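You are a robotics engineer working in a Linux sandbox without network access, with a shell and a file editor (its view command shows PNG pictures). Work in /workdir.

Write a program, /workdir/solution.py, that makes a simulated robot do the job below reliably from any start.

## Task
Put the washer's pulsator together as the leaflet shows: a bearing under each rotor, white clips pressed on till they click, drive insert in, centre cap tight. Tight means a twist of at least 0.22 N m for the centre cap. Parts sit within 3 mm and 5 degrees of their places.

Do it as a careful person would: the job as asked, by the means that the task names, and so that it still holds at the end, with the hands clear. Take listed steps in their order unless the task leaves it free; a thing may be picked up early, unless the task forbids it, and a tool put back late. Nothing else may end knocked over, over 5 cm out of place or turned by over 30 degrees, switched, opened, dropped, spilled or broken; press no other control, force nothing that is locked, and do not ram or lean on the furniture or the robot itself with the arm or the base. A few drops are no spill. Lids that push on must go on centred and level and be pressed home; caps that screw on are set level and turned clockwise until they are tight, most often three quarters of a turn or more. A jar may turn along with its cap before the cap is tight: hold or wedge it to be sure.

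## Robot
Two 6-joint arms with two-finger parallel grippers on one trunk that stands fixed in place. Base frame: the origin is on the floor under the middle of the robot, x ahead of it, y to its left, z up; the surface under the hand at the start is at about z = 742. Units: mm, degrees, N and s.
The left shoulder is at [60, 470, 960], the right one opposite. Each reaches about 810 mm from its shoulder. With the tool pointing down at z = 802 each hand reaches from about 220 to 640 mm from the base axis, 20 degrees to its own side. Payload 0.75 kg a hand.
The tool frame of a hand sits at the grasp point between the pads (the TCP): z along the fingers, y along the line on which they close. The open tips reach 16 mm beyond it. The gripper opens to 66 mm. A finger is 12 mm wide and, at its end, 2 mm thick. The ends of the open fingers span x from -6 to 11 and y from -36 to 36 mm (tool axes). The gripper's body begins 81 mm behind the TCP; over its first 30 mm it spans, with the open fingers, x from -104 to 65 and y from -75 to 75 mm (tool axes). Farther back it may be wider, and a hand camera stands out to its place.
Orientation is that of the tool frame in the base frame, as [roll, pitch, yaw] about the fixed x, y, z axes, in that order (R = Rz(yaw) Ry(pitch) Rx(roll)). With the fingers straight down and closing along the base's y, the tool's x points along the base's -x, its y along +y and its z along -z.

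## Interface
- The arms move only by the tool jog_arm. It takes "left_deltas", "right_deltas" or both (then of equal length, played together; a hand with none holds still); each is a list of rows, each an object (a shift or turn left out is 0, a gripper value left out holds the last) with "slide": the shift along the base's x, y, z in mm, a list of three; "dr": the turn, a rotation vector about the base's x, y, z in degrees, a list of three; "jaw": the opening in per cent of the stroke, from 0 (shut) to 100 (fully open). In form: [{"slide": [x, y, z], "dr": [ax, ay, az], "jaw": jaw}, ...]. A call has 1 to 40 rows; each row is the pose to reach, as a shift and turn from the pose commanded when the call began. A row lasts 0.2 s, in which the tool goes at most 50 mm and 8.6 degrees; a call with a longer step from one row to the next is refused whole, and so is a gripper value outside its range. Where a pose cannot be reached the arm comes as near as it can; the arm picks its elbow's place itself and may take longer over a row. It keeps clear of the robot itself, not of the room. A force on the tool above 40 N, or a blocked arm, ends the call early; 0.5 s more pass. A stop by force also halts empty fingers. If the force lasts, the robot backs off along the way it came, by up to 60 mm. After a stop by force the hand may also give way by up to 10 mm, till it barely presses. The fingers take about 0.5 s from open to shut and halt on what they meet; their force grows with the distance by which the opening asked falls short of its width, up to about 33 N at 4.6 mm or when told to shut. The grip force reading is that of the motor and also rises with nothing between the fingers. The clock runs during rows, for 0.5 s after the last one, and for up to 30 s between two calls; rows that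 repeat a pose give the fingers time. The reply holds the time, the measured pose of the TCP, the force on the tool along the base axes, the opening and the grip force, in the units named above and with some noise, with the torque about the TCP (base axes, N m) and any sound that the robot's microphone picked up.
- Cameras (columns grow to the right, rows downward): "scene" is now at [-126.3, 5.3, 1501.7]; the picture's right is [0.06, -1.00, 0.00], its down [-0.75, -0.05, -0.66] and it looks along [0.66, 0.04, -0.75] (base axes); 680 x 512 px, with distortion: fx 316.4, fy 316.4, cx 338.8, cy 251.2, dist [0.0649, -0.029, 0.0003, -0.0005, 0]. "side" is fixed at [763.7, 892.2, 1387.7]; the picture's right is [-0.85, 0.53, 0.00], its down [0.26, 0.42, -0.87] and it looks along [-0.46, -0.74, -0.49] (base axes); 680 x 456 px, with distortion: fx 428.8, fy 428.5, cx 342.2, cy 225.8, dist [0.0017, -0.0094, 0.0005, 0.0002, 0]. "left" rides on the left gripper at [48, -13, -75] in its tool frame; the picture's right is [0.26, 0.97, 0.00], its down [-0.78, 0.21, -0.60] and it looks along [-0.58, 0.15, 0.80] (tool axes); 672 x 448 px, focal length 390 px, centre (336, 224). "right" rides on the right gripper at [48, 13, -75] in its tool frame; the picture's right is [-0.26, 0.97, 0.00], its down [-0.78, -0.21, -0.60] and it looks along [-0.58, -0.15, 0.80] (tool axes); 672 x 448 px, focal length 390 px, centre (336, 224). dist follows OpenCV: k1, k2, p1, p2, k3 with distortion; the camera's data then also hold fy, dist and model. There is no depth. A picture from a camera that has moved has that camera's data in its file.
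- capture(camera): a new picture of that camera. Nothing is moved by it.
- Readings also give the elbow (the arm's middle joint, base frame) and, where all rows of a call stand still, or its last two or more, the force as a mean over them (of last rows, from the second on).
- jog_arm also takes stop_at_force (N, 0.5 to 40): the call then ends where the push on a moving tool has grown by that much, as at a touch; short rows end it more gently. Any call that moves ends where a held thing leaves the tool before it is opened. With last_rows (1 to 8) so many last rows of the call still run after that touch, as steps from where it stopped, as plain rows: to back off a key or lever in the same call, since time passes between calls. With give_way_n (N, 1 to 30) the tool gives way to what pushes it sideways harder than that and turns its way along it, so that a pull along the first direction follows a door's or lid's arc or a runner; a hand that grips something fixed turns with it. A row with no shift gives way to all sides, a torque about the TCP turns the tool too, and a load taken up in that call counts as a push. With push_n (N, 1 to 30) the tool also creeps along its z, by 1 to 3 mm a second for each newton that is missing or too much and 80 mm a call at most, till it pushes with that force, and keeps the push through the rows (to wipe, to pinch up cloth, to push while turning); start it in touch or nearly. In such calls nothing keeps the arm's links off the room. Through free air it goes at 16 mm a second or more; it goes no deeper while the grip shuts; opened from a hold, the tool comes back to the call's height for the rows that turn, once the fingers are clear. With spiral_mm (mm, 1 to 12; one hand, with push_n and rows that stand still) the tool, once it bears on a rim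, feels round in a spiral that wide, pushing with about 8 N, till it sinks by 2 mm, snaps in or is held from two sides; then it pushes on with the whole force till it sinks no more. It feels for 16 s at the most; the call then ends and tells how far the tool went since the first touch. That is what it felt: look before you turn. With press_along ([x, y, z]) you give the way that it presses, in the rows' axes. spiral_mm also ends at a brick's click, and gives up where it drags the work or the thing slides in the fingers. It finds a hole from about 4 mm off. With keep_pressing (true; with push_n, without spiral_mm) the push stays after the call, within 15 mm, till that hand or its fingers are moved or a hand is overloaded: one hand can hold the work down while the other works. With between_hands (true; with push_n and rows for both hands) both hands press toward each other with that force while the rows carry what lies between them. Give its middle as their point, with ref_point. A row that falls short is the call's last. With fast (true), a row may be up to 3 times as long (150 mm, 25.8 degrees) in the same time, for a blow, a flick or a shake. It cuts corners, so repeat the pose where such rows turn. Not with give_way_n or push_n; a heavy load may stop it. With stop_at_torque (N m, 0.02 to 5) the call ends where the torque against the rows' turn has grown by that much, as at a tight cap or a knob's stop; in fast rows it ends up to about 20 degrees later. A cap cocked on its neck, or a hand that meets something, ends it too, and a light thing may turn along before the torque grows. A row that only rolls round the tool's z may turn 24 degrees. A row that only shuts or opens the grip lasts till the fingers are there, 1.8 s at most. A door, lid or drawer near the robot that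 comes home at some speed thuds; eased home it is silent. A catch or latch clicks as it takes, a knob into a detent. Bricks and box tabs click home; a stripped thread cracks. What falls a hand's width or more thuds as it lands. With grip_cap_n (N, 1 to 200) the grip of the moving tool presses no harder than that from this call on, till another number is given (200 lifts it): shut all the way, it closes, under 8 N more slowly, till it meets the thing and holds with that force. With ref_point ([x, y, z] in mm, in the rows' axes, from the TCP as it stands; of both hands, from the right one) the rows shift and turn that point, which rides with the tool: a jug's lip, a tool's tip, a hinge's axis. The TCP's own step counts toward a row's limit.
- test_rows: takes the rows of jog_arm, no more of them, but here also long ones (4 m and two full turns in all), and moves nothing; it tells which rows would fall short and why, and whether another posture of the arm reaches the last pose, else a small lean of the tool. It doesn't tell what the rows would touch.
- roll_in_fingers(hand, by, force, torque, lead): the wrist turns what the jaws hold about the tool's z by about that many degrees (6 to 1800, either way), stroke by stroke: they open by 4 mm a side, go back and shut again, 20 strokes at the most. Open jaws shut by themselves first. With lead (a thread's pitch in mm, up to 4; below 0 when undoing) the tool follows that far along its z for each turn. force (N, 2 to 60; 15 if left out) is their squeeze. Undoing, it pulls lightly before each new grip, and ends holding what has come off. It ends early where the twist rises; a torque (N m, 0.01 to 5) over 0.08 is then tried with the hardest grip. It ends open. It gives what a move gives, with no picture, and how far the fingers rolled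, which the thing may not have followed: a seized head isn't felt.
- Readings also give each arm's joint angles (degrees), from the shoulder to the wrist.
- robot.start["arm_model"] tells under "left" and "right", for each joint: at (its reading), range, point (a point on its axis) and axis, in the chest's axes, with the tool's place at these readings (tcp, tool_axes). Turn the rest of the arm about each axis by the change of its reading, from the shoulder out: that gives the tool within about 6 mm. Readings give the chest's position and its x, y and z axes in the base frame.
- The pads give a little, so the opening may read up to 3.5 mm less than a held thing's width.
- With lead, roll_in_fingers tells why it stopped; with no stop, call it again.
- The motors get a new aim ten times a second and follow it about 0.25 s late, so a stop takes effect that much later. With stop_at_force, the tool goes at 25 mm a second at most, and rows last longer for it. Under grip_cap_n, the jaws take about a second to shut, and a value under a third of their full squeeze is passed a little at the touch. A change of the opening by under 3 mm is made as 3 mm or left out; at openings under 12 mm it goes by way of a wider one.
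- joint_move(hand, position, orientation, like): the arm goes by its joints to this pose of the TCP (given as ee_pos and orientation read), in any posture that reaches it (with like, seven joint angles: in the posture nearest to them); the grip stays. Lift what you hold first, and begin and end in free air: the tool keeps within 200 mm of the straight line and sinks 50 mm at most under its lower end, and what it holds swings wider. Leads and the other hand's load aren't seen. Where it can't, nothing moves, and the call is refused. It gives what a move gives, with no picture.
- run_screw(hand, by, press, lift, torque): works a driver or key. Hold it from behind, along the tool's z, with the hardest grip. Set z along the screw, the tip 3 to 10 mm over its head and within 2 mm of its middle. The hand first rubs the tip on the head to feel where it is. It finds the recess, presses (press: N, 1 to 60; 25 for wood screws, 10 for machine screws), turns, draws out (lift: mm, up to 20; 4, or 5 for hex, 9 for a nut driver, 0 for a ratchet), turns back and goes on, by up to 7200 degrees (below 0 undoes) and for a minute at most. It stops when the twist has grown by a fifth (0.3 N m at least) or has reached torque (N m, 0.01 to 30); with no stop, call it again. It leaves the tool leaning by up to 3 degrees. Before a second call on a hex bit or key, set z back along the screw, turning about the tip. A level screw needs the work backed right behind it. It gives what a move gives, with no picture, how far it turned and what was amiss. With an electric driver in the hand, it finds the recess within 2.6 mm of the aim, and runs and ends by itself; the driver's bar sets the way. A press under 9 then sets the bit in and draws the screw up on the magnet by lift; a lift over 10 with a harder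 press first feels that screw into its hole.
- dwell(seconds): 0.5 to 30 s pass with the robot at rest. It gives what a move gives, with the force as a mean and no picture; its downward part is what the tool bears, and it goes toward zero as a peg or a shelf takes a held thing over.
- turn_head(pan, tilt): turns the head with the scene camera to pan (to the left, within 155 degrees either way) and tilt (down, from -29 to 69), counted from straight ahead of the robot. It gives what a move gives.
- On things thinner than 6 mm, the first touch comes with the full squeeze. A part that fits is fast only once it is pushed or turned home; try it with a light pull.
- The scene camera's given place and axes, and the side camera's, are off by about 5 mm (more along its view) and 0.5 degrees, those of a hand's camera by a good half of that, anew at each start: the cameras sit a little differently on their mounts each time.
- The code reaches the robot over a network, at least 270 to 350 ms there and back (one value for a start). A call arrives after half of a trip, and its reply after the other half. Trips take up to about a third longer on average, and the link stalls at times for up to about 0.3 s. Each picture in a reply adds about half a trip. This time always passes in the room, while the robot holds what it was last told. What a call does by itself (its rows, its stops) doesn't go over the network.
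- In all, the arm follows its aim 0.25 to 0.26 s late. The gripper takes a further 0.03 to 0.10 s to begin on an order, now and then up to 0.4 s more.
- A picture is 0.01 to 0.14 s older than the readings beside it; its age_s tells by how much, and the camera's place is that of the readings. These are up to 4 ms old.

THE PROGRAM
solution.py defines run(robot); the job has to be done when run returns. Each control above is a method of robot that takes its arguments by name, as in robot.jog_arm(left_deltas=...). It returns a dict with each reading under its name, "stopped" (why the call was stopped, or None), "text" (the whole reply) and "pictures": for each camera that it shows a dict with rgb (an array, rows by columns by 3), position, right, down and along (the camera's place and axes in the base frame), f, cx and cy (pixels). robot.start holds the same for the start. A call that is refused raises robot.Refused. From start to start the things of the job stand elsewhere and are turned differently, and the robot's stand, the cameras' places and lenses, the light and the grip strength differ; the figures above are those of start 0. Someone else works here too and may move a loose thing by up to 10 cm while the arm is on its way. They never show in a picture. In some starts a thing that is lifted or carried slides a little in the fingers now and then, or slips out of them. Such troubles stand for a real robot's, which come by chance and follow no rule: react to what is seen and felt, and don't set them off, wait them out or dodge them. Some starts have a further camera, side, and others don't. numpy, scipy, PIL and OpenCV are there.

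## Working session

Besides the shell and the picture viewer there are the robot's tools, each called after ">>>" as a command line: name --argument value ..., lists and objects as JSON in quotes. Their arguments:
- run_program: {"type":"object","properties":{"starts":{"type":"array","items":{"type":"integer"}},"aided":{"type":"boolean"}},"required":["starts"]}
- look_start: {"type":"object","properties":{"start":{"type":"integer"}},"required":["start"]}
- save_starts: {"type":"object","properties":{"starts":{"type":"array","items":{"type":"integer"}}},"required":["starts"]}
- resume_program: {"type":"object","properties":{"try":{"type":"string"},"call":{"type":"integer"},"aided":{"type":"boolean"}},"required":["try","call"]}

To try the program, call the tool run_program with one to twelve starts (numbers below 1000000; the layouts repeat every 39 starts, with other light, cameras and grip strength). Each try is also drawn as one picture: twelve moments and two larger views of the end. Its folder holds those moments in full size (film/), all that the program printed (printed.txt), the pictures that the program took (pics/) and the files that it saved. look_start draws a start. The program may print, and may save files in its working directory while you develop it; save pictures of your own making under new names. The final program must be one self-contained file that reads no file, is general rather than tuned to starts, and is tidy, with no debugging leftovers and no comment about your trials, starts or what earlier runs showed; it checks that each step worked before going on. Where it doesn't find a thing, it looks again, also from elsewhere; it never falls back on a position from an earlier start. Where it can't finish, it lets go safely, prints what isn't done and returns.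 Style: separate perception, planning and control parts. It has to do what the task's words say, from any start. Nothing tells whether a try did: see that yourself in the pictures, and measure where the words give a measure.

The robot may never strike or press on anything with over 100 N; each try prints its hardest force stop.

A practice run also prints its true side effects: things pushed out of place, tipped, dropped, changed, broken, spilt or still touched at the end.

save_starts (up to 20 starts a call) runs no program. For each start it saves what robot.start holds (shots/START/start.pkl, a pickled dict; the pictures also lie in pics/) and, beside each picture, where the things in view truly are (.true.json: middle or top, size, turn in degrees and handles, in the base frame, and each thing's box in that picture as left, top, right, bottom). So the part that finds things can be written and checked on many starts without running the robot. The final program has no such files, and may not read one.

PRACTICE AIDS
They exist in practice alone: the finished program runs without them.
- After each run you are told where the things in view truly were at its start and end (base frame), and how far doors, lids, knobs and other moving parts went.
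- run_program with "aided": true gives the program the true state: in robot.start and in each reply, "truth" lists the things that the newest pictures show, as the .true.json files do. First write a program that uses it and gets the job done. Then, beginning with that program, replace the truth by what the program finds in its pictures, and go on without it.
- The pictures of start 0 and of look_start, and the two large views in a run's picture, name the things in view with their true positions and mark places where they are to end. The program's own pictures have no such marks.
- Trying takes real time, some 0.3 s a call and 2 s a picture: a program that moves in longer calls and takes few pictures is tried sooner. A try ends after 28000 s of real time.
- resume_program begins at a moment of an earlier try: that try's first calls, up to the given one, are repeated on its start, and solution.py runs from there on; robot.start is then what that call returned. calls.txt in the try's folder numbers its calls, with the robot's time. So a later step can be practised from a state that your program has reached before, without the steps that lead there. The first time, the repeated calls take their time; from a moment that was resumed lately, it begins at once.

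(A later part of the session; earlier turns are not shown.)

View /workdir/tmp/ends044.png

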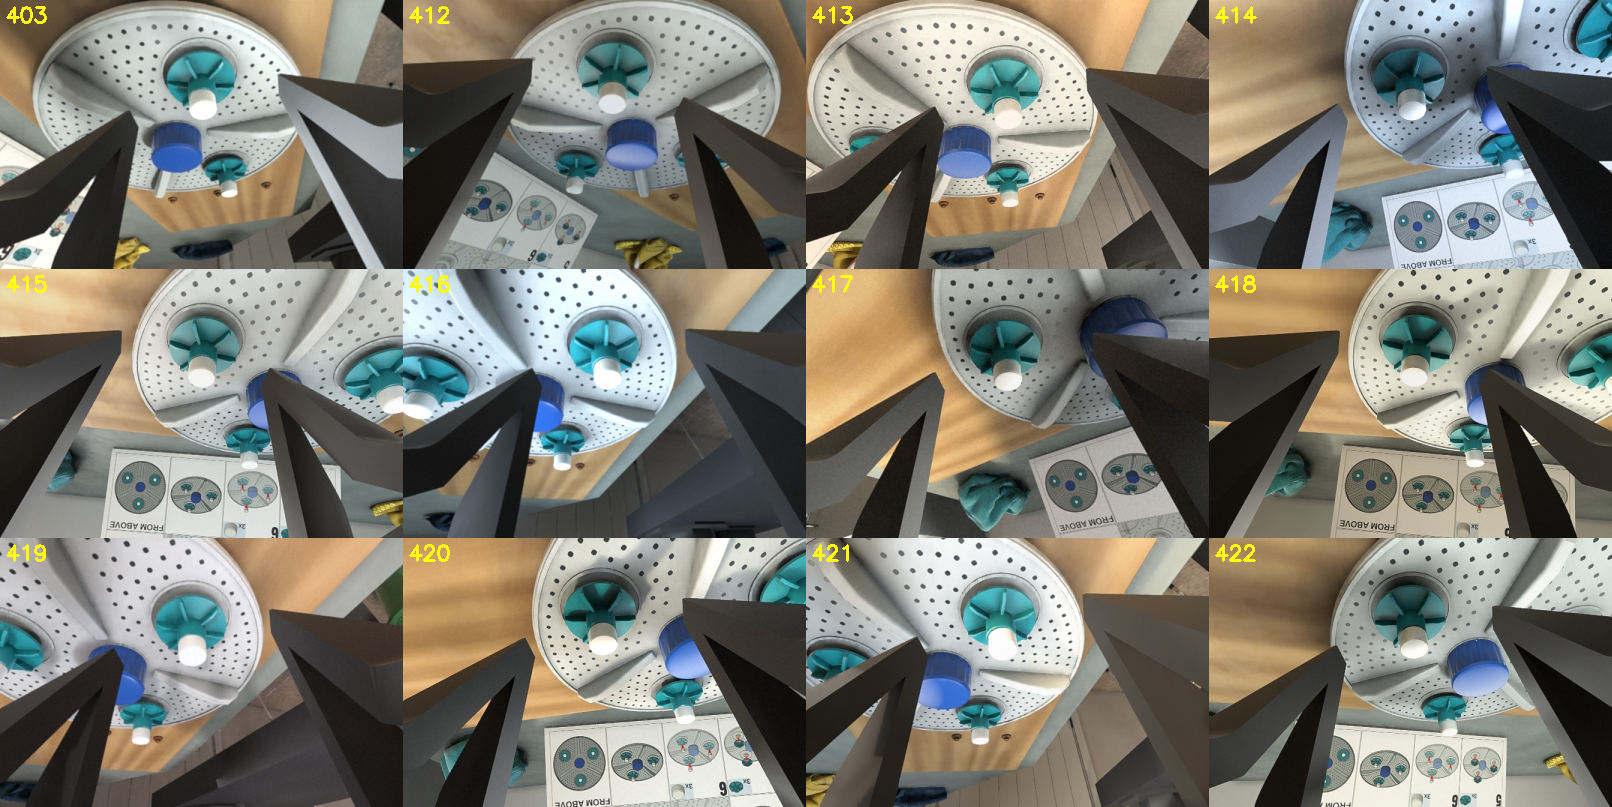

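View /workdir/runs/044_start415/film.png

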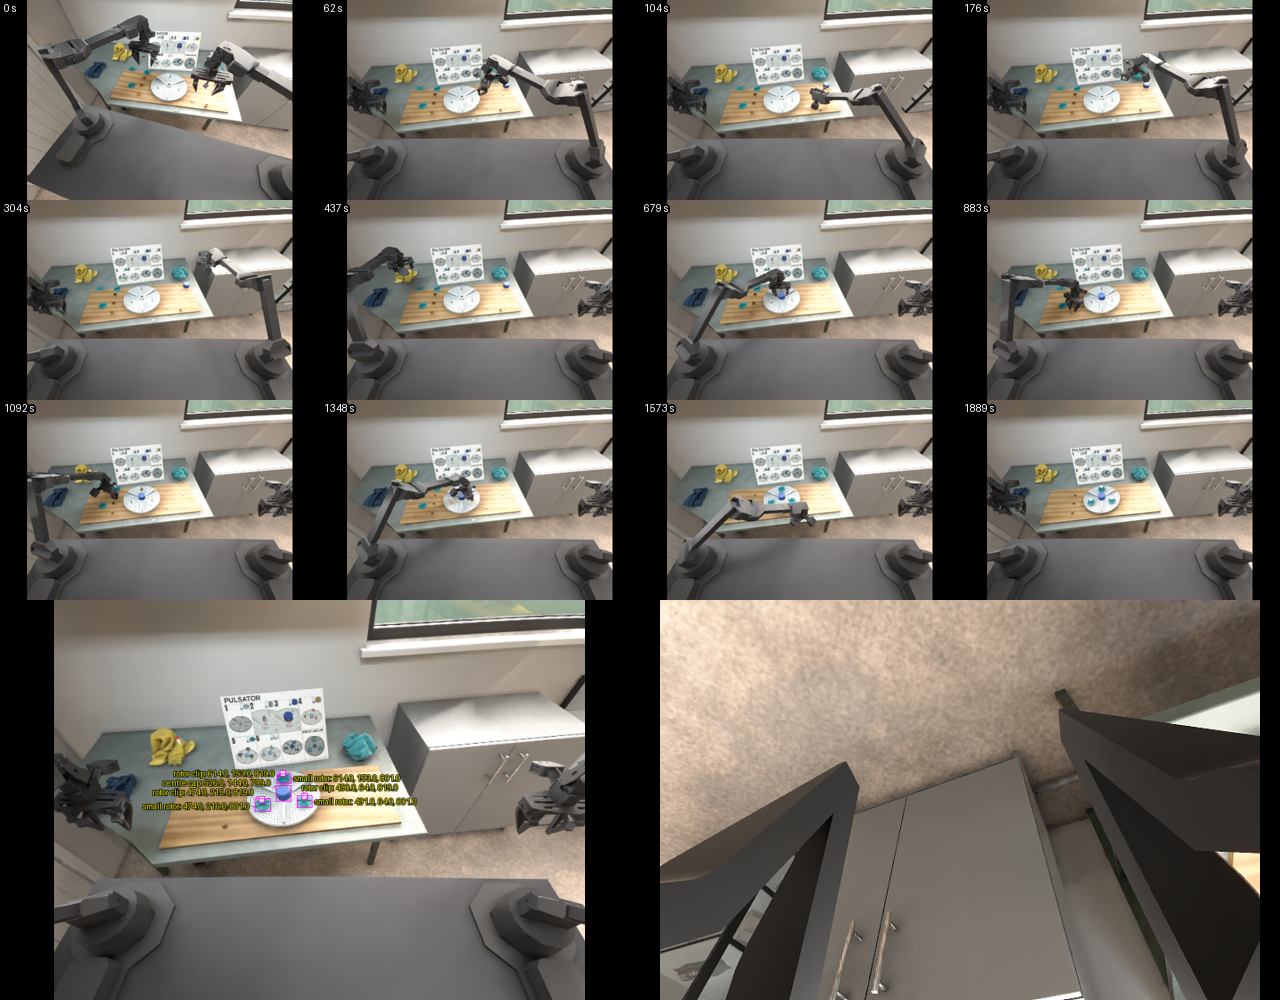

